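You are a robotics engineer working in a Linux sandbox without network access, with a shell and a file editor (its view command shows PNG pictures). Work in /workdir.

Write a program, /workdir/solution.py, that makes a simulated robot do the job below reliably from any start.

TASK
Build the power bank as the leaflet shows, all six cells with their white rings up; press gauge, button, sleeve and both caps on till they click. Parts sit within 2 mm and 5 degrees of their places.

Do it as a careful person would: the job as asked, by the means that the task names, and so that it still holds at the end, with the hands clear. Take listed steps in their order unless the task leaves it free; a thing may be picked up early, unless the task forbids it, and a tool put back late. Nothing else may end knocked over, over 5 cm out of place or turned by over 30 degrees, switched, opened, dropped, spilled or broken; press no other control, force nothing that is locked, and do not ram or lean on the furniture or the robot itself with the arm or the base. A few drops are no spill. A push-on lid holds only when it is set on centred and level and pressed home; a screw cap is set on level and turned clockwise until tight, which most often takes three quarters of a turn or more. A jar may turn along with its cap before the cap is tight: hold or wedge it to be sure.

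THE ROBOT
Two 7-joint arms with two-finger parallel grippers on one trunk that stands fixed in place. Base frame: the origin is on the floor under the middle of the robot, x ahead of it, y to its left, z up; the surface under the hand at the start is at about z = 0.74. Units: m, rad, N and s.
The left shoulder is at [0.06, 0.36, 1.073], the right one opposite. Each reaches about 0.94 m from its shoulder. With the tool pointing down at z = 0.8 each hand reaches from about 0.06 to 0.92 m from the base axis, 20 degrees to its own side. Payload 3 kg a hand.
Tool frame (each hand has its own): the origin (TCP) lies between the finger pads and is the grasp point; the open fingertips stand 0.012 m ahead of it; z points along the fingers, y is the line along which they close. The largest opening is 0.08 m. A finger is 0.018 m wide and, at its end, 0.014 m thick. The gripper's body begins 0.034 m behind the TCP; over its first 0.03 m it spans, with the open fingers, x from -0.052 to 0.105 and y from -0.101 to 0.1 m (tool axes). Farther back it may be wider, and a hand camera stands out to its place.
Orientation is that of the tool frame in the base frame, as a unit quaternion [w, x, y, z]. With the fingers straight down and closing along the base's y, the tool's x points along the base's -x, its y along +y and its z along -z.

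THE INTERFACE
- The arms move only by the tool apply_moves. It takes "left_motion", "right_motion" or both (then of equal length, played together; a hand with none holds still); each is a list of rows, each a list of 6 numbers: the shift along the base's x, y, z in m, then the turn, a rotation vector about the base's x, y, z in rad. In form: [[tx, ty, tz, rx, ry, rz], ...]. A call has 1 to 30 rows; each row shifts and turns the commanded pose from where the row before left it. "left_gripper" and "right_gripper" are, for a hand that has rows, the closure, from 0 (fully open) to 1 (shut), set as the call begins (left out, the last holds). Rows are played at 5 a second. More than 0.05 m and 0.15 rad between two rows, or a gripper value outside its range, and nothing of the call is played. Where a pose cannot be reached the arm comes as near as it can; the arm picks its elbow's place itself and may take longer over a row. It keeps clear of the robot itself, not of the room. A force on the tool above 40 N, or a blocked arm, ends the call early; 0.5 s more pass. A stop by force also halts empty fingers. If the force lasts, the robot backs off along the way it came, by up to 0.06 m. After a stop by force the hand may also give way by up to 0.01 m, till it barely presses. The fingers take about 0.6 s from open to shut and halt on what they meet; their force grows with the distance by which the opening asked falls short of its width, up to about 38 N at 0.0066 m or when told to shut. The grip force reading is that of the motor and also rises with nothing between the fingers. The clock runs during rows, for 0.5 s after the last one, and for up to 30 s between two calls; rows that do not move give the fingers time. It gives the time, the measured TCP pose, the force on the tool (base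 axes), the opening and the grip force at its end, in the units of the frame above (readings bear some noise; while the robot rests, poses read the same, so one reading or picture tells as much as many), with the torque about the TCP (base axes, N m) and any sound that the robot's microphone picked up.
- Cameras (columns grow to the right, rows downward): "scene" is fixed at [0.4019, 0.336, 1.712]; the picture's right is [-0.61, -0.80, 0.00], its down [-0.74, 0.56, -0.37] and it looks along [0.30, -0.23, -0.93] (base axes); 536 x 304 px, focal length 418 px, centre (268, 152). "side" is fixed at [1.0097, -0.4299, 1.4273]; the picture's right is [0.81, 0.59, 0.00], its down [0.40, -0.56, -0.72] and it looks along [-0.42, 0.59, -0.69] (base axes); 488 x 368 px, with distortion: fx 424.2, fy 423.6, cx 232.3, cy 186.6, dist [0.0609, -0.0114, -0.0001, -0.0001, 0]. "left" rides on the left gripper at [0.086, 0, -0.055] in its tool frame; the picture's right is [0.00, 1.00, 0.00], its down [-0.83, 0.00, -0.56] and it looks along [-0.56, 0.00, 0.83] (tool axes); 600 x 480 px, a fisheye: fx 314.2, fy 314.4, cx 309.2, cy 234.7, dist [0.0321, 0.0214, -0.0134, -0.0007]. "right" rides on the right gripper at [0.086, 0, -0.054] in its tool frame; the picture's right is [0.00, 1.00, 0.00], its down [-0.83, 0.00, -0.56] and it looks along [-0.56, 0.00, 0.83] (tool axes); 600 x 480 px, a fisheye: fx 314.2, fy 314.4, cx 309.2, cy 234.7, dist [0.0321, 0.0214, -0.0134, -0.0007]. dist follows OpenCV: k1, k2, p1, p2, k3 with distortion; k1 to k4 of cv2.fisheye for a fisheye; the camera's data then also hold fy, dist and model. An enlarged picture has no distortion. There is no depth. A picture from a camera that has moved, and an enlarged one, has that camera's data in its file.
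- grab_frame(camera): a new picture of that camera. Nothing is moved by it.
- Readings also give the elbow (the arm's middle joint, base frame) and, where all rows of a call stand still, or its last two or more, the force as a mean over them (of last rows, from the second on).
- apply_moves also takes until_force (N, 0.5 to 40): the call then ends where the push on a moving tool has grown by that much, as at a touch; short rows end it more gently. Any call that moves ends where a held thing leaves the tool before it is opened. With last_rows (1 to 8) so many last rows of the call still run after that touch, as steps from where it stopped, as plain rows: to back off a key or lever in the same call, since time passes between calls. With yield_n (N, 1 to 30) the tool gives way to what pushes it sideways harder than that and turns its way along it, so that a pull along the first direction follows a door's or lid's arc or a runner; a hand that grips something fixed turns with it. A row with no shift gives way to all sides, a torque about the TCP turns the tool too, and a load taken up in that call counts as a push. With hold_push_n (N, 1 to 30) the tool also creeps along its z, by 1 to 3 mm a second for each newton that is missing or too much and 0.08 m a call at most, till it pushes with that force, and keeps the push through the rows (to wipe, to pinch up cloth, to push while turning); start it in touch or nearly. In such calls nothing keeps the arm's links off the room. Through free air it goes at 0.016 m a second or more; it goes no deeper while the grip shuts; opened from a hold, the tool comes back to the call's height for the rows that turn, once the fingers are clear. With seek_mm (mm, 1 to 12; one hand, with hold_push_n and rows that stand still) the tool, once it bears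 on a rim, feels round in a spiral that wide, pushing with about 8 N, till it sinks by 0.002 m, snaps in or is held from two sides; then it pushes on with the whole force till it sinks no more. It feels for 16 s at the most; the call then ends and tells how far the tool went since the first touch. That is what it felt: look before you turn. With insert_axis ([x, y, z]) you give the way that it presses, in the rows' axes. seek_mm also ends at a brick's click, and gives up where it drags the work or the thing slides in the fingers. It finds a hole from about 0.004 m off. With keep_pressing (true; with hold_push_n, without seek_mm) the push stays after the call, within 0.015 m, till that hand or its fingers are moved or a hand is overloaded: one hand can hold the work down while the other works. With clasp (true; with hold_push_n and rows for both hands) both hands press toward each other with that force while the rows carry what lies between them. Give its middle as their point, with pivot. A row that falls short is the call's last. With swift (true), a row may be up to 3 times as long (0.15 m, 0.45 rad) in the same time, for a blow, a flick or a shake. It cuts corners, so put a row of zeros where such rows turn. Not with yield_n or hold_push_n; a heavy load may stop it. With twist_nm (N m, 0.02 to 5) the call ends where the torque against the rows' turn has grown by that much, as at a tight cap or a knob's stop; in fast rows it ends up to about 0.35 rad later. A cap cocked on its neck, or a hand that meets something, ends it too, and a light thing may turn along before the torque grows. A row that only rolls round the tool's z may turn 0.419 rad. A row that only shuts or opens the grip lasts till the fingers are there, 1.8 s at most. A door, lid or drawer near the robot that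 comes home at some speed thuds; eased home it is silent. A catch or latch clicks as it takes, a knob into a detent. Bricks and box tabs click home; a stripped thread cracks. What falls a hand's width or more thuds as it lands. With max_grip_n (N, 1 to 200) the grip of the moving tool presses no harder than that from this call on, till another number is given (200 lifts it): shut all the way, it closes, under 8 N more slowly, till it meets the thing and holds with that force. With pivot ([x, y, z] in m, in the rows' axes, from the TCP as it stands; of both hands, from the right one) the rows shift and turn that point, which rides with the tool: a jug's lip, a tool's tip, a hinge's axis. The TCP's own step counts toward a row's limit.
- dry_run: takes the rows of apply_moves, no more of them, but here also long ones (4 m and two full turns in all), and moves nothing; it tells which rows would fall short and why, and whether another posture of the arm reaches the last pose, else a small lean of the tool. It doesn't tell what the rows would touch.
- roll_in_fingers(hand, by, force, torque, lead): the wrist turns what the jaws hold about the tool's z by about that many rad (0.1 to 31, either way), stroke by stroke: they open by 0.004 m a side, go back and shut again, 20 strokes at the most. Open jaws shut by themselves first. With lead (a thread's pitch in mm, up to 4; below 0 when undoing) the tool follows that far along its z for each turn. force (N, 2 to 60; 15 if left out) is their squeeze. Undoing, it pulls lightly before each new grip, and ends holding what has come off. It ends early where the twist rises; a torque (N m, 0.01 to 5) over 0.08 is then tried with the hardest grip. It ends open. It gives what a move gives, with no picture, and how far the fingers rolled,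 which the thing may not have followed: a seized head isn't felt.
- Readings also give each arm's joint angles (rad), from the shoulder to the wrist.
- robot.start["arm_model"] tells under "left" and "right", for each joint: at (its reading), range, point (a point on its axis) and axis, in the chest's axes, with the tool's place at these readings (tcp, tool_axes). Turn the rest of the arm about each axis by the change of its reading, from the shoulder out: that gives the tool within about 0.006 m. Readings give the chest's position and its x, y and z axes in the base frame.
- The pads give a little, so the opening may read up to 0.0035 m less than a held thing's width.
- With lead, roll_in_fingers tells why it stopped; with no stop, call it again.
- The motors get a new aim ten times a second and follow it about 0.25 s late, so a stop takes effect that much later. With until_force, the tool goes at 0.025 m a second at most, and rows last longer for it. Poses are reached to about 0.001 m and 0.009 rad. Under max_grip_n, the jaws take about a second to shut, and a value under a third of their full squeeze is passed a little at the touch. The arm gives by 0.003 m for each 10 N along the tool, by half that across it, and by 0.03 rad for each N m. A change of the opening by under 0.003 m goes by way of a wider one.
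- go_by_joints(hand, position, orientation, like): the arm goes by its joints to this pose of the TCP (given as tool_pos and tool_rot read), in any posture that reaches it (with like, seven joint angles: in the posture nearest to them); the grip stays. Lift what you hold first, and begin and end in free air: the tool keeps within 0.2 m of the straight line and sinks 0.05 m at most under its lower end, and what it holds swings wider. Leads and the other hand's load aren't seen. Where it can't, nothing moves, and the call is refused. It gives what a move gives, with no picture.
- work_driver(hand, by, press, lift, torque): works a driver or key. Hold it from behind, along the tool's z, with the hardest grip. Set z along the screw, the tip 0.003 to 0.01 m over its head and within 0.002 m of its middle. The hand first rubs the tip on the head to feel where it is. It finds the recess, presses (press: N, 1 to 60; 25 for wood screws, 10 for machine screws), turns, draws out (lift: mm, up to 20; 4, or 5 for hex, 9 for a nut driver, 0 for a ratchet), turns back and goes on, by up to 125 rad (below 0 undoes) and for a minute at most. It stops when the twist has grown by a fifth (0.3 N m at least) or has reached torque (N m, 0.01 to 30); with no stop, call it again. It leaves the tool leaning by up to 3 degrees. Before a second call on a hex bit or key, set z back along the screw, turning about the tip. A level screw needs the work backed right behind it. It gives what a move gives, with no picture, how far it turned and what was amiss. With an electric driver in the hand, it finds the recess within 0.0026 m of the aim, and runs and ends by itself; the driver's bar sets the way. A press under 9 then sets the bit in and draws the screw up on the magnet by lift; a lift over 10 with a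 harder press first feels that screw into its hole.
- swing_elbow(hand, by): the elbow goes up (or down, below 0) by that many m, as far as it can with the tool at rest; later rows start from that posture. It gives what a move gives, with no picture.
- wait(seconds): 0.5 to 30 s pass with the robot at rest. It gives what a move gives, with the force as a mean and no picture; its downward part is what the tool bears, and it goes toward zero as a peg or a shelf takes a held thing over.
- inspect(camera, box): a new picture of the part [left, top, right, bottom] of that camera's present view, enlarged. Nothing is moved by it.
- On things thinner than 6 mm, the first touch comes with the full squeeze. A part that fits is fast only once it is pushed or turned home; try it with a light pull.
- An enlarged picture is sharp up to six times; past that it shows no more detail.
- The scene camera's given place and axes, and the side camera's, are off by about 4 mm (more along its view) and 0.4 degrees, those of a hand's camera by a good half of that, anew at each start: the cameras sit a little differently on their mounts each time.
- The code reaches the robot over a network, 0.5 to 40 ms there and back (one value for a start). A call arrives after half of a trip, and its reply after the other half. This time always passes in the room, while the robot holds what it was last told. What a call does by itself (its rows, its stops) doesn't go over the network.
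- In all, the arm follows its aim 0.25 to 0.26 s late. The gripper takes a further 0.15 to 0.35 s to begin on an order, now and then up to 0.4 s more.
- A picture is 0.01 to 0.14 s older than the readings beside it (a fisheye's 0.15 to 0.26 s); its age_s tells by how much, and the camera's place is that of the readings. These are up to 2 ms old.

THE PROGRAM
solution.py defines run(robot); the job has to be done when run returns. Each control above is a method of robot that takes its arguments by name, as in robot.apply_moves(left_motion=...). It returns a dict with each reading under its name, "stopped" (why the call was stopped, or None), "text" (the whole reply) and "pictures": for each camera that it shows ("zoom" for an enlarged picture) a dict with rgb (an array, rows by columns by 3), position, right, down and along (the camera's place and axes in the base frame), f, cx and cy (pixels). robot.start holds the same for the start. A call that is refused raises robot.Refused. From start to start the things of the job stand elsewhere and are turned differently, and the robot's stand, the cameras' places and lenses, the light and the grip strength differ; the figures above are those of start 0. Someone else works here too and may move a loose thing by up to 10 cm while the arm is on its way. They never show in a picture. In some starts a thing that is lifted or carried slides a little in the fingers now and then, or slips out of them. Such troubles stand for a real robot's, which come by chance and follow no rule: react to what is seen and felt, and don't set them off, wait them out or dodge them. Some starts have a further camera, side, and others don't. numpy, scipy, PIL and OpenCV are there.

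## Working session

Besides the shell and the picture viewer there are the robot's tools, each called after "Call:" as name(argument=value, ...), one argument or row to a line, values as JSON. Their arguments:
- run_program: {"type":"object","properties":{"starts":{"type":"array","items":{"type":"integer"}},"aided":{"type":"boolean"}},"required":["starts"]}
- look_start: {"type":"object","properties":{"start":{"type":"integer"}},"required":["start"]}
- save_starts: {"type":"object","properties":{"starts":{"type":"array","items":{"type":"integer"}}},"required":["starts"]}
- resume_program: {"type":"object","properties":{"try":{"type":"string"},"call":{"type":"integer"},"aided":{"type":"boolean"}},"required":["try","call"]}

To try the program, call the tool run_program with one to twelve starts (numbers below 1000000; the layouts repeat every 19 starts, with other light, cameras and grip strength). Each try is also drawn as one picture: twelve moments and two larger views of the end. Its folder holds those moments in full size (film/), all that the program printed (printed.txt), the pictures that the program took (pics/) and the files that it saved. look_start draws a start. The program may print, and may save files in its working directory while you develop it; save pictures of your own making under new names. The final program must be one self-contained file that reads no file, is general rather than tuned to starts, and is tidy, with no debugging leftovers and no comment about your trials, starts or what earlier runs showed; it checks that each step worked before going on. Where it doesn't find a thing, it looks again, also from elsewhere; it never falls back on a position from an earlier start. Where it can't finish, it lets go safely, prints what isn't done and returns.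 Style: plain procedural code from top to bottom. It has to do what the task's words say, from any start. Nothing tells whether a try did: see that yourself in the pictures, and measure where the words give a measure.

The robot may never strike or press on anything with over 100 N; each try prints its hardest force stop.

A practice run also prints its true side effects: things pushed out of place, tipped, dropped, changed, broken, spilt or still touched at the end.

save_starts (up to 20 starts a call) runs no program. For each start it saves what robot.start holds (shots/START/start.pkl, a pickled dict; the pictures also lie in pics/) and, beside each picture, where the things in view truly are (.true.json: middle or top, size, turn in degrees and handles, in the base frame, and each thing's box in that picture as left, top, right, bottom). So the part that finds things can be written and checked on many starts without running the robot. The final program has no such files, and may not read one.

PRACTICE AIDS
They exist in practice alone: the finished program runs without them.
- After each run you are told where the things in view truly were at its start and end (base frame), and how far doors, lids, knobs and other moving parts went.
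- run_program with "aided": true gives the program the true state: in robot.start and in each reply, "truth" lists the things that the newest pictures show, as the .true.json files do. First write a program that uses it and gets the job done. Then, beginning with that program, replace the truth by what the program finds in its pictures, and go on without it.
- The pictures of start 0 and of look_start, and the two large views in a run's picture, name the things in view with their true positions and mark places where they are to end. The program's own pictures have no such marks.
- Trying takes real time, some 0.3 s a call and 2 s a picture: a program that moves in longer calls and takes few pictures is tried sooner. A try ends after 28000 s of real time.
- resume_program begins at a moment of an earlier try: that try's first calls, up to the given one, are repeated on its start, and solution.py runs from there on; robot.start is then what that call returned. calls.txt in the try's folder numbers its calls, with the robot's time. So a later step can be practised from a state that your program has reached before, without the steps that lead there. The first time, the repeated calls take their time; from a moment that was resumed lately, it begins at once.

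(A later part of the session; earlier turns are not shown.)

```bash
cd /workdir; cat src/p7*.py src/p8*.py
```

```text
# ---------------------------------------------------------------- moving things

def things_at_rest():
    return without(STATE["things"], STATE["held"] and STATE["held"]["thing"])


def carried_points(hand, opening):
    """Points on the gripper and on what it holds, each with the room that it needs on the way."""
    gap, held = float(reading(hand, "finger_gap")), STATE["held"]
    points = gripper_points(min(gap, opening or gap), abs(gap - (opening or gap)) / 2)[:, :3]
    if held:
        points = np.vstack([points, out_of(held["grip"], held["thing"]["shape"]["cloud"])])
    return np.c_[points, np.full(len(points), 14 * MM)]


def shortfall(hand, frames, opening=None):
    """How much higher each of these tool poses has to be for the arm, with what it holds, to pass over everything."""
    maps = obstacles(things_at_rest())
    return -np.minimum(headroom(maps[PASSING], frames, carried_points(hand, opening)), wrist_room(hand, frames, maps))


def travel(hand, goal, opening=None):
    """Goes to a pose, no higher than is needed to pass over everything; with a load it goes slowly and keeps low."""
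    start, loaded = STATE["aim"][hand], bool(STATE["held"])
    frames = np.array([start] + between(hand, start, goal, 0.02, 0.12))
    if loaded:
        frames[:, 2, 3] = min(start[2, 3], goal[2, 3])
    needed = maximum_filter1d(frames[:, 2, 3] + shortfall(hand, frames, opening), 5)
    needed = np.minimum(np.maximum.accumulate(needed), np.maximum.accumulate(needed[::-1])[::-1])
    frames[:, 2, 3] = np.maximum(frames[:, 2, 3], needed)
    if loaded and start[2, 3] > frames[0, 2, 3]:
        frames[:4, 2, 3] = np.maximum(frames[:4, 2, 3], start[2, 3] - 0.02 * np.arange(len(frames[:4])))
    if frames[0, 2, 3] > start[2, 3] + MM:
        move(hand, [[frames[0]]], 0.025)
    descends = frames[-1, 2, 3] > goal[2, 3] + MM
    across = list(frames[1:] if loaded else frames[:0:-2][::-1])
    move(hand, [across] if descends and loaded else [across, [goal]], 0.03 if loaded else 0.045, opening)
    if descends and loaded:
        move(hand, [[goal]], 5 * MM, until_force=6)


def go_home(hand):
    """Takes an arm back to its waiting place, and into its usual posture."""
    if not is_at(hand, HOME[hand], 0.02, 0.2):
        try:
            travel(hand, HOME[hand])
        except Trouble:
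            play(hand, [[0, 0, 0.02, 0, 0, 0]] * int(max(1.0 - tool(hand)[2, 3], 0.02) / 0.02))
    if is_wound(hand) or not is_at(hand, HOME[hand], 0.02, 0.2):
        unwind(hand)


def use(hand):
    """Sends the other arm out of the way, and brings this one into its usual posture if it is far from that."""
    go_home(other(hand))
    if is_wound(hand):
        go_home(hand)
    STATE["hand"] = hand


def viewpoint(hand, thing, rotations, slants):
    """The first tool pose in easy reach from which the camera sees the thing at one of these slants, or None."""
    frames = np.array([pose(middle(thing) + rotation @ ((0.135 + 1.2 * thing["shape"]["radius"]) * np.array(
        [np.sin(slant), 0, -np.cos(slant)]) - STATE["mount"][hand][:3, 3]), rotation) for rotation in rotations for slant in slants])
    rises = np.maximum(shortfall(hand, frames), 0)
    frames[:, 2, 3] += rises
    return next(iter(frames[(rises < 0.1) & (strain(hand, frames) < 1)]), None)


def go_over(hand, thing, frame, opening=None):
    """Goes where the camera looks down on the thing, with the tool turned as in that pose."""
    goal = viewpoint(hand, thing, [frame[:3, :3]], (0.2, 0.3, 0.4, 0.5, 0.1))
    travel(hand, shifted(frame, 0.07 * UP) if goal is None else goal, opening)


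def grip_frame(plan):
    return plan["thing"]["pose"] @ plan["spin"] @ plan["grip"]["tool"]


def examine(hand, thing):
    """Looks closely at a thing, from where the hand is and if need be from the side, and corrects its pose."""
    things, views, before = STATE["things"], [look(hand, [thing], 14 * MM)], middle(thing)
    score = locate(thing, views, (7, 4, 2, 1), things, NEAR)
    if not thing["flat"] or tilt_of(thing["pose"]) > 0.1 or score < 0.5 or thing["name"] == "dust cap":
        lean, yaw = tool_angles(hand, tool(hand))
        aside = viewpoint(hand, thing, [turn(lean) @ yawed(yaw + twist) @ DOWN for twist in (1.3, -1.3, 0.7, -0.7)], (0.55, 0.7))
        if aside is not None:
            travel(hand, aside)
            views.append(look(hand, [thing], 14 * MM))
        score = locate(thing, views, (7, 4, 2, 1), things)
    if thing["shape"]["radius"] < 0.02 and (score < 0.6 or not thing["flat"]):
        place = np.r_[middle(thing)[:2], 0]
        floor = heights_at(ground([each for each in things if "tray" in each["name"]]), place)
        choose_pose(thing, [shifted(resting(thing["name"], yawed(yaw) @ turn(np.radians([*rest, 0])), floor)["pose"], place)
                            for rest in KINDS[thing["name"]][3] for yaw in np.arange(12) * np.pi / 6], views, (5, 2.5, 1), things)
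        score = locate(thing, views, (2, 1), things)
    tell_sides(thing, views, (2, 1), things)
    if score < 0.3:
        STATE["unsure"] = True
        STATE["mistakes"].append((thing["name"], before))
        raise Trouble(f"the {thing['name']} is not where it was")
    thing["views"] = views


def examine_anyhow(thing):
    """Looks closely at a thing with the nearer hand, turned in any way that suits the arm."""
    hand = min(HANDS, key=lambda each: norm(middle(thing) - SHOULDER[each]))
    use(hand)
    out = unit((middle(thing) - SHOULDER[hand]) * [1, 1, 0])
    goal = viewpoint(hand, thing, [turn(np.cross(out, UP) * lean) @ yawed(np.arctan2(out[1], out[0]) + twist) @ DOWN
                                   for lean in (0, 0.3, 0.6) for twist in (0, -0.7, 0.7)], (0.3, 0.5))
    if goal is None:
        raise Trouble(f"the {thing['name']} is out of reach")
    travel(hand, goal)
    examine(hand, thing)


def approach_way(frame):
    """The most upright direction along which open fingers leave a grip."""
    return unit(UP - frame[:3, 1] * frame[2, 1])


def take(plan):
    """Grips the thing of a plan and lifts it a little."""
    hand, thing, width = plan["hand"], plan["thing"], plan["grip"]["width"]
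    frame = grip_frame(plan)
    hover = max(cloud(thing)[:, 2].max() - frame[2, 3] + 22 * MM, 10 * MM)
    travel(hand, shifted(frame, hover * approach_way(frame)), opening_for(width, plan["margin"]))
    views, close = thing.pop("views"), look(hand, [thing])
    locate(thing, views + [close], (3, 1.5, 0.8), STATE["things"], NEAR)
    if refine([thing], [close], (1.5, 0.8), STATE["things"], STEADY) < 0.25:
        STATE["unsure"] = True
        raise Trouble(f"the {thing['name']} has moved")
    frame = grip_frame(plan)
    thin = thing["name"] in ("green", "yellow") or headroom(ground(without(STATE["things"], thing)), frame[None],
                                                            gripper_points(width, 0))[0] < 0.8 * MM
    move(hand, [[shifted(frame, hover * approach_way(frame))], [shifted(frame, MM * UP)]], 5 * MM, until_force=6)
    settle(hand, frame, 0.7 * MM, (0.3 if thin else 0.6) * MM)
    send(hand, [STILL] * 5, opening=0)
    gap = float(reading(hand, "finger_gap"))
    if not max(width - 4.5 * MM, MM) < gap < np.ptp(into(frame, cloud(thing))[:, 1]) + 2 * MM:
        send(hand, [STILL] * 4, opening=opening_for(width, plan["margin"]))
        STATE["unsure"] = True
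        raise Trouble(f"the fingers missed the {thing['name']}")
    off = inverse(tool(hand)) @ frame
    grip = pose(off[:3, 3] * [1, 0, 1], turn(rotvec(off[:3, :3]) * [0, 1, 0])) @ inverse(plan["grip"]["tool"])
    STATE["held"] = {"hand": hand, "thing": thing, "grip": grip, "width": max(width, gap), "up": frame[2, :3]}
    move(hand, [[shifted(STATE["aim"][hand], 12 * MM * UP)]], 6 * MM)


def check_grip(view, radii):
    """Finds how the held thing sits in the fingers: as it did, unless the view clearly shows that it has slid."""
    held, frame = STATE["held"], view["tool"]
    kept, slid = [dict(held["thing"], pose=frame @ held["grip"]) for _ in range(2)]
    others, slack = things_at_rest(), IN_GRIP * np.repeat([1, min(1, kept["shape"]["radius"] / 0.04) ** 2], 3)
    kept_score = refine([kept], [view], radii, others, slack, frame[:3, :3])
    slid_score = refine([slid], [view], (7, 4, *radii), others, SLID, frame[:3, :3], tries=150)
    has_slid = kept_score < 0.8 * slid_score and (slid_score - kept_score) * np.sqrt(slid["marks"]) > 2.2
    held["thing"]["pose"] = (slid if has_slid else kept)["pose"]
    held["grip"] = inverse(frame) @ held["thing"]["pose"]


def let_go(hand, margin):
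    """Opens the fingers by that margin and draws them back."""
    held, STATE["held"] = STATE["held"], None
    send(hand, [STILL] * 5, opening=opening_for(held["width"], margin))
    frame = tool(hand)
    rise = max(cloud(held["thing"])[:, 2].max() - frame[2, 3] + 22 * MM, 10 * MM)
    move(hand, [[shifted(frame, rise * approach_way(frame))]], 0.01)


def set_down(goal, margin):
    """Sets the held thing down in that pose on the table."""
    held = STATE["held"]
    hand, thing = held["hand"], held["thing"]
    travel(hand, shifted(goal @ inverse(held["grip"]), 0.02 * UP))
    check_grip(look(hand, [thing], 10 * MM), (2, 1, 0.5))
    frame = goal @ inverse(held["grip"])
    move(hand, [[shifted(frame, 0.02 * UP)], [shifted(frame, 4 * MM * UP)]], 4 * MM, until_force=4)
    lower(hand, 7 * MM, 2.5)
    if tool(hand)[2, 3] > frame[2, 3] + 2.5 * MM:
        STATE["mistakes"].append(("place", goal[:3, 3]))
        raise Trouble(f"something is in the way of the {thing['name']}")
    thing["pose"] = shifted(goal, (tool(hand) - frame)[:3, 3] * [1, 1, 0])
    let_go(hand, margin)
    thing["pose"] = settled(thing, thing["pose"])["pose"]


# ---------------------------------------------------------------- putting parts together

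def fit_stack(names, views, radii, slack):
    """Fits the named members of the stack to the views; the others move along."""
    group = [thing for thing in STATE["stack"] if names is None or thing["name"] in names]
    before = group[0]["pose"]
    score = refine(group, views, radii, STATE["things"], slack, tries=80)
    for thing in without(STATE["stack"], *group):
        thing["pose"] = group[0]["pose"] @ inverse(before) @ thing["pose"]
    return score


def aim(step, plan):
    """Brings the held part close over its seat, looks at both, and gives the tool's pose with the part seated."""
    hand, thing, held, base = plan["hand"], plan["thing"], STATE["held"], member(step["base"])
    go_over(hand, base, base["pose"] @ plan["seat"] @ inverse(held["grip"]))
    check_grip(look(hand, [thing], 10 * MM), (2, 1, 0.5, 0.3))
    slid = held["grip"] @ plan["grip"]["tool"]
    if norm(slid[:3, 3]) > step["leeway"] or norm(rotvec(slid[:3, :3])) > 0.2:
        raise Trouble(f"the {thing['name']} has slid in the fingers")
    if fit_stack(None, [look(hand, STATE["stack"], 10 * MM)], (7, 4, 2, 1), LEVEL) < 0.3:
        STATE["unsure"] = True
        raise Trouble("the power bank is not where it was")
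    seated = base["pose"] @ plan["seat"] @ inverse(held["grip"])
    travel(hand, shifted(seated, (step["clear"] + 7 * MM) * UP))
    for height in sorted({step["clear"], step["mouth"]}, reverse=True):
        move(hand, [[shifted(seated, (height + 7 * MM) * UP)]], 5 * MM, until_force=5)
        view = look(hand, [thing, *[each for each in STATE["stack"] if each["name"] in step["guides"]]])
        check_grip(view, (1.5, 0.7, 0.3))
        fit_stack(step["guides"], [view], (2, 1.2, 0.7, 0.3), STEADY)
        seated = base["pose"] @ plan["seat"] @ inverse(held["grip"])
    return seated


def feel_in(step, hand, seated):
    """Touches down at one likely spot after another till the part sinks into its seat."""
    spots, clicks, left = grid(np.arange(-30, 31), np.arange(-30, 31)) * 0.1 * MM, STATE["clicks"], step["mouth"]
    belief = np.exp(-0.5 * (norm(spots) / (0.6 * MM)) ** 2) + 0.01 * np.exp(-norm(spots) / MM)
    for _ in range(22):
        spot = spots[np.argmax(cv2.GaussianBlur(belief.reshape(61, 61), (0, 0), 4))]
        start, top = STATE["aim"][hand], shifted(seated, [*spot, min(left, step["mouth"]) + 2 * MM])
        send(hand, rows_through(start, [shifted(start, max(top[2, 3] - start[2, 3], 0) * UP), top, top]))
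        lower(hand, tool(hand)[2, 3] - seated[2, 3] + 1.7 * MM - step["rest"], 4)
        left = tool(hand)[2, 3] - seated[2, 3]
        if STATE["clicks"] == clicks and left < step["mouth"] - 0.8 * MM and (step["clicks"] or left > step["rest"] + 0.8 * MM):
            bear_down(hand, step["push"], seated[2, 3] + step["rest"])
            left = tool(hand)[2, 3] - seated[2, 3]
        if STATE["clicks"] > clicks or left < min(step["rest"] + 1.3 * MM, step["mouth"] - 0.8 * MM):
            return
        belief *= 1 - 0.8 * np.exp(-0.5 * (norm(spots - (tool(hand) - seated)[:2, 3]) / (0.35 * MM)) ** 2)
    move(hand, [[shifted(seated, (step["clear"] + 7 * MM) * UP)]], 5 * MM)
    raise Trouble(f"the {step['name']} doesn't go in")


def over_part(hand, goal, tips, yaws):
    """The tool pose nearest to the present one with the fingertips at that height (mm) over a part's seat."""
    frames = [goal @ upright_grip(0, 0, tips, yaw, 0)["tool"] for yaw in yaws]
    return max(frames, key=lambda frame: frame[:3, 0] @ tool(hand)[:3, 0] + 3 * (strain(hand, frame) < 1))


def press_home(hand, thing, goal, force):
    """Presses on the middle of a part with the fingertips, up to that force or till it clicks."""
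    frame = over_part(hand, goal, thing["shape"]["height"] / MM, (0, 180) if thing["name"] == "top cap" else (90, 270))
    travel(hand, shifted(frame, 0.015 * UP), 0.035 if thing["name"] in ("grey", "red", "blue", "sleeve") else 0.0)
    if lower(hand, 0.018, 3, 1.5 * MM) and tool(hand)[2, 3] < frame[2, 3] + 7 * MM:
        bear_down(hand, force)
    move(hand, [[shifted(frame, 0.02 * UP)]], 0.01)


def square_up(hand, thing, goal, height):
    """Closes the fingers, just over the foot's rim, on a board that has caught on it, one way and then the other."""
    for yaws, half in zip(((90, 270), (0, 180)), thing["shape"]["half"]):
        frame = over_part(hand, goal, height / MM + 0.4, yaws)
        travel(hand, shifted(frame, 0.012 * UP), 2 * half + 10 * MM)
        move(hand, [[shifted(frame, MM * UP)]], 4 * MM, until_force=4)
        settle(hand, frame, 0.25 * MM, 0.25 * MM)
        send(hand, [STILL] * 5, opening=2 * half - 1.5 * MM)
        send(hand, [STILL] * 5, opening=2 * half + 10 * MM)
        move(hand, [[shifted(frame, 0.015 * UP)]], 0.01)


def sits_right(step, plan):
    """Looks at a part from two places and tells whether it sits in its seat."""
    hand, thing, base = plan["hand"], plan["thing"], member(step["base"])
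    views = [look(hand, [thing, base])]
    go_over(hand, thing, tool(hand), None if reading(hand, "finger_gap") > 5 * MM else 0.04)
    views.append(look(hand, [thing, base]))
    thing["pose"] = base["pose"] @ plan["seat"]
    STATE["stack"].append(thing)
    fit_stack(None, views, (3, 1.5, 0.8), (1.5 * MM, 1.5 * MM, *LEVEL[2:5], 0.03))
    STATE["stack"].pop()
    goal, free = thing["pose"], dict(thing)
    seated_score = refine([thing], views, (1.5, 0.8, 0.6), STATE["things"], STEADY)
    free_score = refine([free], views, (7, 4, 1.5, 0.8, 0.6), without(STATE["things"], thing), ASKEW, tries=150)
    rise = np.max(corners(free)[:, 2] - corners(thing)[:, 2])
    if seated_score > 0.2 and (seated_score > 0.8 * free_score or (rise < 1.8 * MM and norm(middle(free) - middle(thing)) < 2 * MM)):
        return True
    thing["pose"] = free["pose"] if free_score > 0.2 else goal
    return False


def insert(step, plan):
    """Puts the held part into its seat, presses it home if it has to click, and checks it."""
    hand, thing = plan["hand"], plan["thing"]
    joined = [each for each in STATE["stack"] if each["step"].get("clicks")]
    seated, wanted = aim(step, plan), len(joined) + step["clicks"]
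    if step["rest"] < step["mouth"]:
        feel_in(step, hand, seated)
    else:
        seated[2, 3] = corners(member(step["base"]))[:, 2].max() + 12.6 * MM
        move(hand, [[shifted(seated, MM * UP)]], 3 * MM, until_force=4)
        settle(hand, seated, 0.25 * MM, 0.45 * MM)
    let_go(hand, TIGHT if thing["name"] == "cell" else ROOMY)
    for attempt in range(3):
        goal = member(step["base"])["pose"] @ plan["seat"]
        if attempt and step["rest"] >= step["mouth"]:
            square_up(hand, thing, goal, step["mouth"])
        elif attempt or STATE["clicks"] < wanted:
            press_home(hand, thing, goal, (15 if step["clicks"] else 7) + 3 * attempt)
        for each in joined[:-3:-1] if attempt else []:
            if STATE["clicks"] < wanted:
                press_home(hand, each, each["pose"], 15 + 3 * attempt)
        right, clicked = sits_right(step, plan), step["clicks"] and STATE["clicks"] >= wanted
        if right and (clicked or not step["clicks"]) or attempt == 2 and (right or clicked):
            if STATE["clicks"] < wanted:
                print(f"The {thing['name']} is pressed home, but a click is missing.")
            STATE["clicks"] = wanted
            thing.update(step=step, pose=thing["pose"] if right else member(step["base"])["pose"] @ plan["seat"])
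            STATE["stack"].append(thing)
            return
    raise Trouble(f"the {thing['name']} doesn't sit right")

# ---------------------------------------------------------------- the job

def new_step(name, base, place, mouth, grips, turns=(0, 180), rest=0.0, clear=0.0, leeway=3.0, push=10.0, guides=None,
             clicks=False):
    """A step of the leaflet; lengths in mm.

    The part goes to that place of its base. Mouth, rest and clear are heights over this seat: where it begins to go in,
    where the fingers let it go, and where it is clear of the stack. It may slide in the fingers by the leeway, and they
    push it in with that force at the most. The guides are the parts by which its seat is found.
    """
    seats = np.array([pose(np.array(place) * MM, yawed(np.radians(yaw))) for yaw in turns])
    return {"name": name, "base": base, "seats": seats, "mouth": mouth * MM, "rest": rest * MM, "clear": max(clear, mouth) * MM,
            "leeway": leeway * MM, "push": push, "grips": [upright_grip(*grip) for grip in grips], "guides": guides or [base],
            "clicks": clicks}


def edge_grips(width, length, *heights):
    return [(0, 0, tips, yaw, size, 0.5 * number + (yaw == 0))
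            for number, tips in enumerate(heights) for yaw, size in ((90, width), (0, length))]


def leaflet_steps():
    """The cells go in in an order, and with the fingers turned and set off, so that these pass the cells already there."""
    cells = [(-10.5, 0, 180, 0), (10.5, 0, 0, 2), (-10.5, 21, 90, 2), (-10.5, -21, -90, 2), (10.5, 21, 45, 5), (10.5, -21, -45, 5)]
    green = new_step("green", "foot", (0, 0, 3), 7, edge_grips(44, 65, -0.3, 0.5), rest=7.5, leeway=2)
    return [
        {"name": "foot", "next": green},
        green,
        new_step("grey", "foot", (0, 0, 4.9), 5.1, edge_grips(44, 65, 6.5), leeway=2),
        *[new_step("cell", "grey", (x, y, 1.6), 10, [(offset, 0, 49, 0, 18.3)], turns=[outward], leeway=2.5)
          for x, y, outward, offset in cells],
        new_step("red", "grey", (0, 0, 58.6), 8, edge_grips(44, 65, 1.8, 5.8), guides=["cell", "grey"], leeway=5),
        new_step("yellow", "red", (0, 0, 9.6), 5.6, edge_grips(43, 64, -0.8, 0.4), rest=0.8, leeway=2),
        new_step("blue", "red", (0, 0, 10.7), 4.5, [(0, 23, 5.5, 90, 15.4), (0, 23, 5.5, 0, 8, 1), (0, 0, 0.4, 90, 43, 2)],
                 guides=["red", "yellow"]),
        new_step("gauge", "blue", (0, 0, 1.6), 2, [(0, 0, 3.5, 90, 26), (0, 0, 5.8, 90, 26, 0.7)], leeway=2, clicks=True),
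        new_step("button", "blue", (*SWITCH_PLACE, 4.8), 2.7, [(0, 0, 2.5, 0, 10), (0, 0, 5.8, 0, 10, 0.7)],
                 turns=(90, 270), leeway=2, clicks=True),
        new_step("sleeve", "foot", (0, 0, 4), 6, edge_grips(52.3, 73.3, 66), clear=87, leeway=8, clicks=True),
        new_step("top cap", "sleeve", (0, 0, 76), 10.5, edge_grips(52.2, 73.2, 4), rest=1.3, leeway=3.5, push=5, clicks=True),
        new_step("dust cap", "blue", (*PORT_PLACE, 6.2), 6.5, [(0, 0, 10.5, 90, 12), (0, 0, 10.5, 0, 4, 1)],
                 rest=1.7, push=7, guides=["blue", "top cap"], clicks=True),
    ]


def is_in_reach(plan):
    """Asks the arm whether it can follow a plan, and notes the pose that it can't take."""
    hand, goals = plan["hand"], []
    for frame in (grip_frame(plan), plan["goal"] @ plan["grip"]["tool"]):
        goals += [shifted(frame, 0.07 * UP), frame, shifted(frame, 0.07 * UP)]
        if not reaches(hand, goals):
            STATE["failures"].append((hand, frame, 5.0))
            return False
    return True


def do_step(step):
    """Moves things till the step's part is in its place."""
    for _ in range(24):
        targets = [thing for thing in loose_things() if thing["name"] == step["name"]]
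        plan = next_transfer(step, targets) if targets else None
        if not plan:
            unexamined = [thing for thing in targets if "views" not in thing]
            if not unexamined:
                STATE["unsure"] = True
                raise Trouble(f"there is no way to take the {step['name']}" if targets else f"the {step['name']} was not found")
            examine_anyhow(unexamined[0])
            continue
        hand, thing = plan["hand"], plan["thing"]
        use(hand)
        if not is_in_reach(plan):
            continue
        STATE["trying"] = [(hand, grip_frame(plan), 0.7)]
        if not any(view["hand"] == hand for view in thing.get("views", [])):
            go_over(hand, thing, grip_frame(plan), opening_for(plan["grip"]["width"], plan["margin"]))
            examine(hand, thing)
            continue
        take(plan)
        if "seat" in plan:
            insert(step, plan)
            return
        set_down(plan["goal"], plan["put_margin"])
        if thing["name"] == step["name"] == "foot" and tilt_of(thing["pose"]) < 0.1:
            go_over(hand, thing, tool(hand))
            examine(hand, thing)
            if thing["flat"] and tilt_of(thing["pose"]) < 0.1:
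                thing["step"] = step
                STATE["stack"].append(thing)
                return
    raise Trouble(f"the {step['name']} doesn't come nearer to its place")


def free_hand():
    """Sets down what is held on a free place: flat, or else with the tool leaning as it did when it took it."""
    held = STATE["held"]
    hand, thing, maps = held["hand"], held["thing"], obstacles(things_at_rest())
    move(hand, [[shifted(tool(hand), 0.015 * UP)]], 5 * MM)
    maps[TIGHT] = np.where(maps[TIGHT] < TABLE_Z + 6 * MM, maps[TIGHT] - 3 * MM, maps[TIGHT])
    axis = np.argmax(np.abs(thing["pose"][2, :3]))
    for upward in (np.eye(3)[axis] * np.sign(thing["pose"][2, axis]), held["up"] @ held["grip"][:3, :3]):
        pick = {"hand": hand, "grip": {"tool": inverse(held["grip"]), "width": held["width"]}, "cost": 0.0}
        for plan in transfers([pick], *free_places(thing, upward, STATE["things"], []), maps):
            if reaches(hand, [plan["goal"] @ pick["grip"]["tool"]]):
                return set_down(plan["goal"], plan["put_margin"])
    raise Trouble(f"there is no free place for the {thing['name']}")


def clear_hands():
    """Leaves both hands empty and away from the table."""
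    for attempt in range(4):
        try:
            if STATE["held"] and attempt < 3:
                free_hand()
            elif STATE["held"]:
                STATE["unsure"], hand = True, STATE["held"]["hand"]
                lower(hand, tool(hand)[2, 3] - TABLE_Z, 3, 4 * MM)
                let_go(hand, TIGHT)
            for hand in (STATE["hand"], other(STATE["hand"])):
                go_home(hand)
            return
        except (Trouble, STATE["robot"].Refused) as trouble:
            print(f"While clearing the hands: {trouble}.")


def steps_left(steps):
    return without(steps, *[thing["step"] for thing in STATE["stack"]])


def build(steps):
    """Does the steps in their order, each again after a setback, till they are done or one has failed too often."""
    setbacks = {id(step): 0 for step in steps}
    while steps_left(steps) and max(setbacks.values()) < 7:
        step = steps_left(steps)[0]
        try:
            if STATE["unsure"] or setbacks[id(step)] > 1:
                survey()
                step = steps_left(steps)[0]
            do_step(step)
            print(f"The {step['name']} is in place.")
        except (Trouble, STATE["robot"].Refused) as trouble:
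            print(f"Trouble with the {step['name']}: {trouble}.")
            setbacks[id(step)] += 1
            STATE["failures"] += STATE.pop("trying", [])
            clear_hands()


def run(robot):
    begin(robot)
    for hand in HANDS:
        move(hand, [[HOME[hand]]], opening=0.08)
        calibrate(hand)
    steps = leaflet_steps()
    build(steps)
    clear_hands()
    left = ", ".join(step["name"] for step in steps_left(steps))
    print(f"Not done: {left}." if left else "The power bank is built.")
```

```bash
cd /workdir; cat src/p6*.py
```

```text
# ---------------------------------------------------------------- planning how to take a thing and where to put it

def sides(width, length, height):
    return [(0, y, height, 90, width) for y in (0, -18, 18)] + [(0, 0, height, 0, length)]


# Where each part can be pinched: the point, the yaw of the fingers (0: closing along its y), and its width there.
PINCHES = {
    "foot": sides(48, 69, 7), "green": sides(44, 65, 1), "grey": sides(44, 65, 6), "red": sides(44, 65, 5),
    "yellow": sides(43, 64, 1), "top cap": sides(52.2, 73.2, 5), "sleeve": sides(52.3, 73.3, 72) + [(0, 0, 40, 90, 52.3)],
    "cell": [(0, 0, height, 0, 18.3) for height in (10, 32, 55)],
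    "blue": [(0, 23, 8, 90, 15.4), (0, 23, 8, 0, 8), (0, 0, 1, 90, 43)],
    "gauge": [(0, 0, 5, 90, 26), (0, 0, 5, 0, 12)],
    "button": [(0, 0, 5, 0, 10)],
    "dust cap": [(0, 0, 13, 90, 12), (0, 0, 13, 0, 4), (0, 0, 8, 90, 19), (0, 0, 8, 0, 12)],
}
# The tilts (degrees) at which a part can be let go: from those up to 45 it falls upright, at the others it lies.
RELEASES = {"cell": (0, 90), "sleeve": (0, 15, 90), "gauge": (0, 15, 30, 90, 118), "button": (0, 15, 28, 90, 118),
            "dust cap": (0, 7, 62, 90, 117)}
HALF_TURN = pose(rotation=yawed(np.pi))
PAD_POINTS = grid(np.arange(-8.25, 9, 1.5), [0], np.arange(-3.75, 12, 1.5)) * MM
TIGHT, ROOMY, PASSING = 3 * MM, 6 * MM, 13 * MM


def is_round(thing):
    return KINDS[thing["name"]][1] == 0


def loose_things():
    return [thing for thing in without(STATE["things"], *STATE["stack"]) if thing["name"] not in SQUARELY]


def upright_grip(x, y, tips, yaw, width, cost=0.0):
    """A grip from above: the tool's pose in the part's frame, with the fingertips at that height."""
    frame = pose(np.array([x, y, tips + 12]) * MM, yawed(np.radians(yaw)) @ DOWN)
    return {"tool": frame, "centre": frame[:3, 3], "width": width * MM, "cost": cost}


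@lru_cache(maxsize=None)
def pinches_of(name):
    """All grips at a part's pinches, leaning or not, that get enough of it between the pads, grouped by their direction."""
    shape, groups = SHAPES[name], []
    points = some(shape["cloud"], 400)
    offsets = grid(np.arange(-8, 9, 2), [0], np.arange(-14, -3, 0.75)) * MM
    for *centre, yaw, width in PINCHES[name]:
        for lean in np.arange(48) * np.pi / 24:
            rotation = yawed(np.radians(yaw)) @ turn([0, lean, 0]) @ DOWN
            places = np.array(centre) * MM + offsets @ rotation.T
            pads = places[:, None] + (PAD_POINTS + [0, (width / 2 - 0.6) * MM, 0]) @ rotation.T
            area = 2.25 * np.sum(stuff(shape, pads) > 0, 1)
            room = box_distance(gripper_boxes((width + 2) * MM), (points - places[:, None]) @ rotation).min(1)
            costs = 1.4 - np.sqrt(np.minimum(area / 150, 1)) + 20 * np.abs(offsets[:, 0]) + (width > 62) + norm(np.array(centre[:2])) / 60
            fine = (area > 8) & (room > 0.4 * MM)
            groups.append((np.array(centre) * MM, width * MM, rotation, places[fine], offsets[fine, 0], costs[fine]))
    return groups


def leaning_grips(thing, upward):
    """Grips that keep the fingers off the table, both as the thing lies and with that direction of it up.

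    For each direction these are the best grip, the best that clears a tray's edge, and those set off to either side.
    """
    ups, grips = np.array([thing["pose"][2, :3], upward]), []
    floors = (thing["shape"]["cloud"] @ ups.T).min(0)
    for centre, width, rotation, places, offsets, costs in pinches_of(thing["name"]):
        if (ups @ rotation[:, 2]).max() < -0.17 and len(places):
            tips = grid([-9, 9], np.array([-1, 1]) * (width / MM / 2 + 17), [12]) * MM @ rotation.T
            clearance = ((places[:, None] + tips) @ ups.T - floors).min(1)
            costs = costs - np.minimum(clearance.min(1) / (6 * MM), 0.4)
            choices = [(clearance.min(1) > 0.45 * MM) & (clearance[:, 0] > rise) & side
                       for rise in (0, 5.6 * MM) for side in (True, offsets < -3 * MM, offsets > 3 * MM)]
            grips += [{"tool": pose(places[best], rotation), "centre": centre, "width": width, "cost": costs[best]}
                      for best in {np.argmin(costs + 9 * ~choice) for choice in choices if choice.any()}]
    return grips


def opening_for(width, margin):
    return min(0.08, width + 2 * margin)


@lru_cache(maxsize=200)
def gripper_points(width, margin):
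    """Points on the gripper, open for that width, and on the way that its fingers close; each with the room it needs."""
    boxes, points = gripper_boxes(opening_for(width, margin)), []
    boxes[:3, 0, 1] = width / 2
    for number, (low, high) in enumerate(boxes):
        box = grid(*[np.linspace(a, b, int((b - a) / (5 * MM if number < 2 else 14 * MM)) + 2) for a, b in zip(low, high)])
        box = box[((box == low) | (box == high)).any(1)]
        room = np.full((len(box), 1), 0.35 * MM if number == 0 else 1.2 * margin)
        points += [np.c_[box, room], np.c_[box * [1, -1, 1], room]]
    return np.vstack(points)


def headroom(heights, frames, points):
    """For each tool pose, how far the points stay over the heights, beyond the room that they need."""
    if len(frames) > 400:
        return np.r_[headroom(heights, frames[:400], points), headroom(heights, frames[400:], points)]
    placed = frames[:, :3].astype(np.float32) @ np.r_[points[:, :3].T, np.ones((1, len(points)))].astype(np.float32)
    return (placed[:, 2] - points[:, 3] - heights_at(heights, placed.swapaxes(1, 2))).min(1)


def wrist_room(hand, frames, maps):
    points = wrist_points(hand, frames)
    return (points[..., 2] - WRIST_RADIUS - heights_at(maps["wrist"], points)).min(1)


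def tray_corners():
    return np.vstack([corners(thing) for thing in STATE["things"] if "tray" in thing["name"]])


def obstacles(things):
    """Maps of the heights over which the fingers, with either margin, and the wrist have to stay."""
    heights = ground(things)
    maps = {margin: widened(heights, spread) for margin, spread in ((TIGHT, TIGHT / 2), (ROOMY, ROOMY), (PASSING, PASSING))}
    heights[:ground_cells(tray_corners() - 0.07)[:, 0].min()] = 0
    return maps | dict(wrist=cv2.dilate(heights, np.ones((round(2 * WRIST_RADIUS / GROUND_PITCH) + 1,) * 2)))


def pose_costs(hand, frames, width, maps):
    """How awkward each tool pose is, infinite where it is out of reach or the gripper would hit something.

    Also gives the margin by which the fingers may open there.
    """
    costs = np.maximum(strain(hand, frames), strain(hand, frames + pose([0, 0, 0.07]) - np.eye(4)))
    fine, margins = np.isfinite(costs) & (wrist_room(hand, frames, maps) > 0), np.zeros(len(frames))
    sight = np.c_[np.linspace([25, 0, -3], [86, 0, -70], 8) * MM, np.zeros(8)]
    for margin, extra in ((TIGHT, sight[:0]), (ROOMY, sight)):
        for points in (gripper_points(width, margin)[::23], np.vstack([gripper_points(width, margin), extra])):
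            fine[fine] = headroom(maps[margin], frames[fine], points) > 0
        margins[fine] = margin
    outward = unit((frames[:, :3, 3] - SHOULDER[hand]) * [1, 1, 0])
    costs += 3 * (1 + frames[:, 2, 2]) + (margins < ROOMY) + 0.1 * np.sum(frames[:, :3, 0] * outward, 1)
    for failed_hand, failed, weight in STATE["failures"]:
        alike = (norm(frames[:, :3, 3] - failed[:3, 3]) < 0.02) & (np.sum(frames[:, :3, :3] * failed[:3, :3], (1, 2)) > 2.8)
        costs += weight * alike * (hand == failed_hand)
    return np.where(margins > 0, costs, np.inf), margins


def picks(thing, grips, maps, twists=(0,)):
    """The ways to take a thing with one of the grips, the best first.

    The fingers may come down turned against a standing thing: by one of the twists, or by any angle if it is round.
    """
    standing, found = abs(thing["pose"][2, 2]) > 0.95, []
    angles = np.array([0] if not standing else np.arange(24) * np.pi / 12 if is_round(thing) else twists)
    askew, turns = (angles != 0) & (not is_round(thing)), np.array([pose(rotation=yawed(angle)) for angle in angles])
    for width in {grip["width"] for grip in grips}:
        group = [dict(grip, tool=grip["tool"] @ flip) for grip in grips if grip["width"] == width for flip in (np.eye(4), HALF_TURN)]
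        spins = np.array([pose(grip["centre"]) @ turns @ pose(-grip["centre"]) for grip in group])
        frames = thing["pose"] @ spins @ np.array([grip["tool"] for grip in group])[:, None]
        for hand in HANDS:
            costs, margins = [each.reshape(len(group), -1) for each in pose_costs(hand, frames.reshape(-1, 4, 4), width, maps)]
            costs[:, askew] += np.where((margins[:, askew] == ROOMY) & (width < 0.06), 1.5, np.inf)
            found += [{"thing": thing, "hand": hand, "grip": grip, "spin": spins[row, best], "margin": margins[row, best],
                       "cost": costs[row, best] + grip["cost"] + 0.2 * (hand != STATE["hand"])}
                      for row, (grip, best) in enumerate(zip(group, costs.argmin(1))) if np.isfinite(costs[row, best])]
    return sorted(found, key=lambda pick: pick["cost"])


def transfers(ways, goals, goal_costs, maps):
    """The ways to take a thing, each completed by those of the goals that it can be brought to, the best first."""
    plans = []
    for pick in ways:
        if len(plans) < 150 and len(goals):
            costs, margins = pose_costs(pick["hand"], goals @ pick["grip"]["tool"], pick["grip"]["width"], maps)
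            costs += goal_costs + pick["cost"]
            plans += [dict(pick, goal=goals[best], put_margin=margins[best], cost=costs[best])
                      for best in np.argsort(costs)[:10] if np.isfinite(costs[best])]
    return sorted(plans, key=lambda plan: plan["cost"])


def member(name):
    return next(thing for thing in STATE["stack"] if thing["name"] == name)


def insertions(step, thing, things, base=None):
    """The ways to take a thing from where it lies straight to its seat."""
    if tilt_of(thing["pose"]) > 0.35 or "seats" not in step:
        return []
    base, others = base or member(step["base"]), without(things, thing)
    goals = base["pose"] @ step["seats"]
    if thing["name"] == "top cap":
        goals = goals[goals[:, :3, 1] @ member("blue")["pose"][:3, 1] > 0]
    plans = transfers(picks(thing, step["grips"], obstacles(others)), goals, 0, obstacles(without(others, *STATE["stack"])))
    return [dict(plan, seat=inverse(base["pose"]) @ plan["goal"]) for plan in plans]


def distances_from(mask):
    return cv2.distanceTransform((~mask).astype(np.uint8), cv2.DIST_L2, 5) * GROUND_PITCH


def free_places(thing, upward, things, keep_from):
    """Poses, with that direction of the thing up, on free and flat places that both arms reach well; and their costs."""
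    heights, lying = ground(without(things, thing)), resting(thing["name"], turn(swing(upward, UP)), 0)
    outline = np.vstack([cloud(lying)[::3], corners(lying) + 5 * MM * unit(corners(lying) * [1, 1, 0])]) * [1, 1, 0]
    hull = cv2.convexHull(ground_cells(tray_corners())[:, ::-1].astype(np.int32))
    area = cv2.fillConvexPoly(np.zeros(GROUND_SIZE, np.uint8), hull, 1)
    free = distances_from((widened(heights, GROUND_PITCH) > heights + MM) | (heights > TABLE_Z + 6 * MM) | (area == 0))
    places = (grid(*map(np.arange, GROUND_SIZE)).reshape(*GROUND_SIZE, 2) + 0.5) * GROUND_PITCH + GROUND_LOW
    reach = np.maximum(*[norm(places - SHOULDER[hand][:2]) for hand in HANDS])
    costs = 12 * np.maximum(reach - 0.72, 0) + 15 * np.maximum(norm(outline).max() + 0.025 - free, 0) \
        + 10 * np.maximum(0.125 - distances_from(heights > TABLE_Z + 0.035), 0)
    for point, distance in keep_from + [(place, 0.05) for name, place in STATE["mistakes"] if name == "place"]:
        costs += 60 * np.maximum(distance - norm(places - point[:2]), 0)
    costs[free < np.ptp(outline[:, :2], axis=0).min() / 2] = np.inf
    goals, goal_costs = [], []
    for number in range(24):
        cell = np.unravel_index(costs.argmin(), GROUND_SIZE)
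        for yaw in (np.arange(12) + number % 2 / 2) * np.pi / 6 if np.isfinite(costs[cell]) and len(goals) < 100 else []:
            frame = pose([*places[cell], heights[cell]], yawed(yaw))
            if np.ptp(heights_at(heights, out_of(frame, outline))) < MM:
                goals.append(frame @ lying["pose"])
                goal_costs.append(costs[cell])
        costs[norm(places - places[cell]) < 0.03 + len(goals) * 0.4 * MM] = np.inf
    return np.array(goals), np.array(goal_costs)


def releases(thing):
    return RELEASES.get(thing["name"], (0, 15, 30, 45))[:None if tilt_of(thing["pose"]) > 0.15 else 1]


def stagings(thing, things, tilt, keep_from):
    """The ways to set a thing down on a free place with that tilt (degrees), the best first."""
    up, plans, maps = thing["pose"][2, :3], [], obstacles(without(things, thing))
    for way in [unit(up * [1, 1, 0])] if up[2] > -0.94 or not tilt else np.vstack([np.eye(3)[:2], -np.eye(3)[:2]]):
        upward = np.sin(np.radians(tilt)) * way + np.cos(np.radians(tilt)) * UP
        ways = picks(thing, leaning_grips(thing, upward), maps, (0, -0.3, 0.3))
        plans += transfers(ways, *free_places(thing, upward, things, keep_from), maps) if ways else []
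    return sorted(plans, key=lambda plan: plan["cost"])


def settled(thing, frame):
    """The thing as it comes to rest when it is let go in that pose."""
    thing = dict(thing, pose=frame)
    if tilt_of(frame) > 0.8:
        return thing
    return dict(thing, pose=pose([*middle(thing)[:2], cloud(thing)[:, 2].min()], yawed(yaw_of(frame))))


def distinct(plans, weight):
    """The first of these plans for each goal; a turn counts with that weight against a shift."""
    kept = []
    for plan in plans:
        if all(norm(((plan["goal"] - each["goal"]) * [weight, weight, weight, 1]).ravel()) > 0.03 for each in kept):
            kept.append(plan)
    return kept


def step_nearer(step, thing, things, tilts):
    """A transfer to a free place after which the thing can go to its seat, or at least lies nearer to upright."""
    others, now = without(things, thing), np.degrees(tilt_of(thing["pose"]))
    keep_from = room_for_later_parts(things) if "next" in step else []
    for tilt in tilts:
        plans = distinct(stagings(thing, things, tilt, keep_from), 0.1)[:12]
        for plan in plans:
            later = settled(thing, plan["goal"])
            if tilt > 45:
                leads_on = tilt < now - 20 or step_nearer(step, later, others, [each for each in tilts if each < tilt - 20])
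            elif "next" in step:
                leads_on = plan["cost"] < plans[0]["cost"] + 1.5 and any(
                    insertions(step["next"], each, others, later) for each in others if each["name"] == step["next"]["name"])
            else:
                leads_on = insertions(step, later, others)
            if leads_on:
                return plan
        if plans and tilt <= 45 and "next" in step:
            return plans[0]
    return None


def points_over(upper, lower):
    points = cloud(upper)
    over = (stuff(lower["shape"], into(lower["pose"], points[:, None] - np.arange(1, 60)[:, None] * 0.8 * MM * UP)) > 0).any(1)
    return np.sum(over & (points[:, 2] > heights_at(ground([lower]), points) - MM))


def is_covered(thing, things):
    """Whether another loose thing lies on or over this one."""
    return any(points_over(each, thing) > max(12, points_over(thing, each))
               for each in without(things, thing, *STATE["stack"]) if each["name"] not in SQUARELY
               and norm(middle(each) - middle(thing)) < each["shape"]["radius"] + thing["shape"]["radius"])


def room_for_later_parts(things):
    """Places, each with a distance, from which the power bank has to keep for the hand to get at the later parts."""
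    places = [(middle(thing), 0.09) for thing in things if thing["name"] not in (*SQUARELY, "foot", "green", "grey", "cell")]
    return places + [(out_of(thing["pose"], np.array([0, y, 0])), distance) for thing in things if thing["name"] == "yellow"
                     for y, distance in ((-0.075, 0.095), (-0.04, 0.1), (0, 0.115), (0.04, 0.1), (0.075, 0.095))]


def plan_among(step, targets, things):
    """The best next transfer of one of the targets, if these were all the things: to its seat, or else nearer to that."""
    targets = [thing for thing in targets if not is_covered(thing, things)]
    seatings = [plan for thing in targets for plan in insertions(step, thing, things)[:1]]
    for thing in sorted(targets, key=lambda each: -tilt_of(each["pose"])):
        tilts = releases(thing) if not seatings else [0] if tilt_of(thing["pose"]) > 0.35 else []
        plan = step_nearer(step, thing, things, tilts)
        if plan:
            return plan
    return min(seatings, key=lambda plan: plan["cost"] - 0.5 * ("views" in plan["thing"]), default=None)


def clearing(step, targets):
    """A transfer of a thing that is in the way of the targets or of their seat, to where it no longer is; or None."""
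    things, places = STATE["things"], np.array([middle(thing) for thing in targets + STATE["stack"][:1]])
    in_the_way = sorted(without(loose_things(), targets[0]),
                        key=lambda thing: norm(places - middle(thing)).min() - 2 * cloud(thing)[:, 2].max())[:6]
    if not plan_among(step, targets, without(things, *in_the_way)):
        return None
    for thing in in_the_way[::-1]:
        if len(in_the_way) > 1 and plan_among(step, targets, without(things, *without(in_the_way, thing))):
            in_the_way = without(in_the_way, thing)
    for thing in [each for each in in_the_way if not is_covered(each, things)]:
        keep_from = [(place, 0.11 + thing["shape"]["radius"]) for place in places]
        for tilt in releases(thing):
            for plan in distinct(stagings(thing, things, tilt, keep_from), 0.01)[:4]:
                if plan_among(step, targets, without(things, *in_the_way) + [settled(thing, plan["goal"])]):
                    return plan
    return None


def next_transfer(step, targets):
    """The next transfer for a step: of one of the targets, or else of a thing that is in the way; or None."""
    for thing in loose_things():
        if is_round(thing) and abs(thing["pose"][2, 2]) <= 0.95:
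            thing["pose"] = thing["pose"] @ pose(rotation=yawed(np.arctan2(thing["pose"][2, 1], thing["pose"][2, 0])))
        if thing["name"] == "sleeve" and thing["pose"][2, 2] < -0.5:
            thing["pose"] = turned_over(thing, (180, 0, 0))
    return plan_among(step, targets, STATE["things"]) or clearing(step, targets)
```

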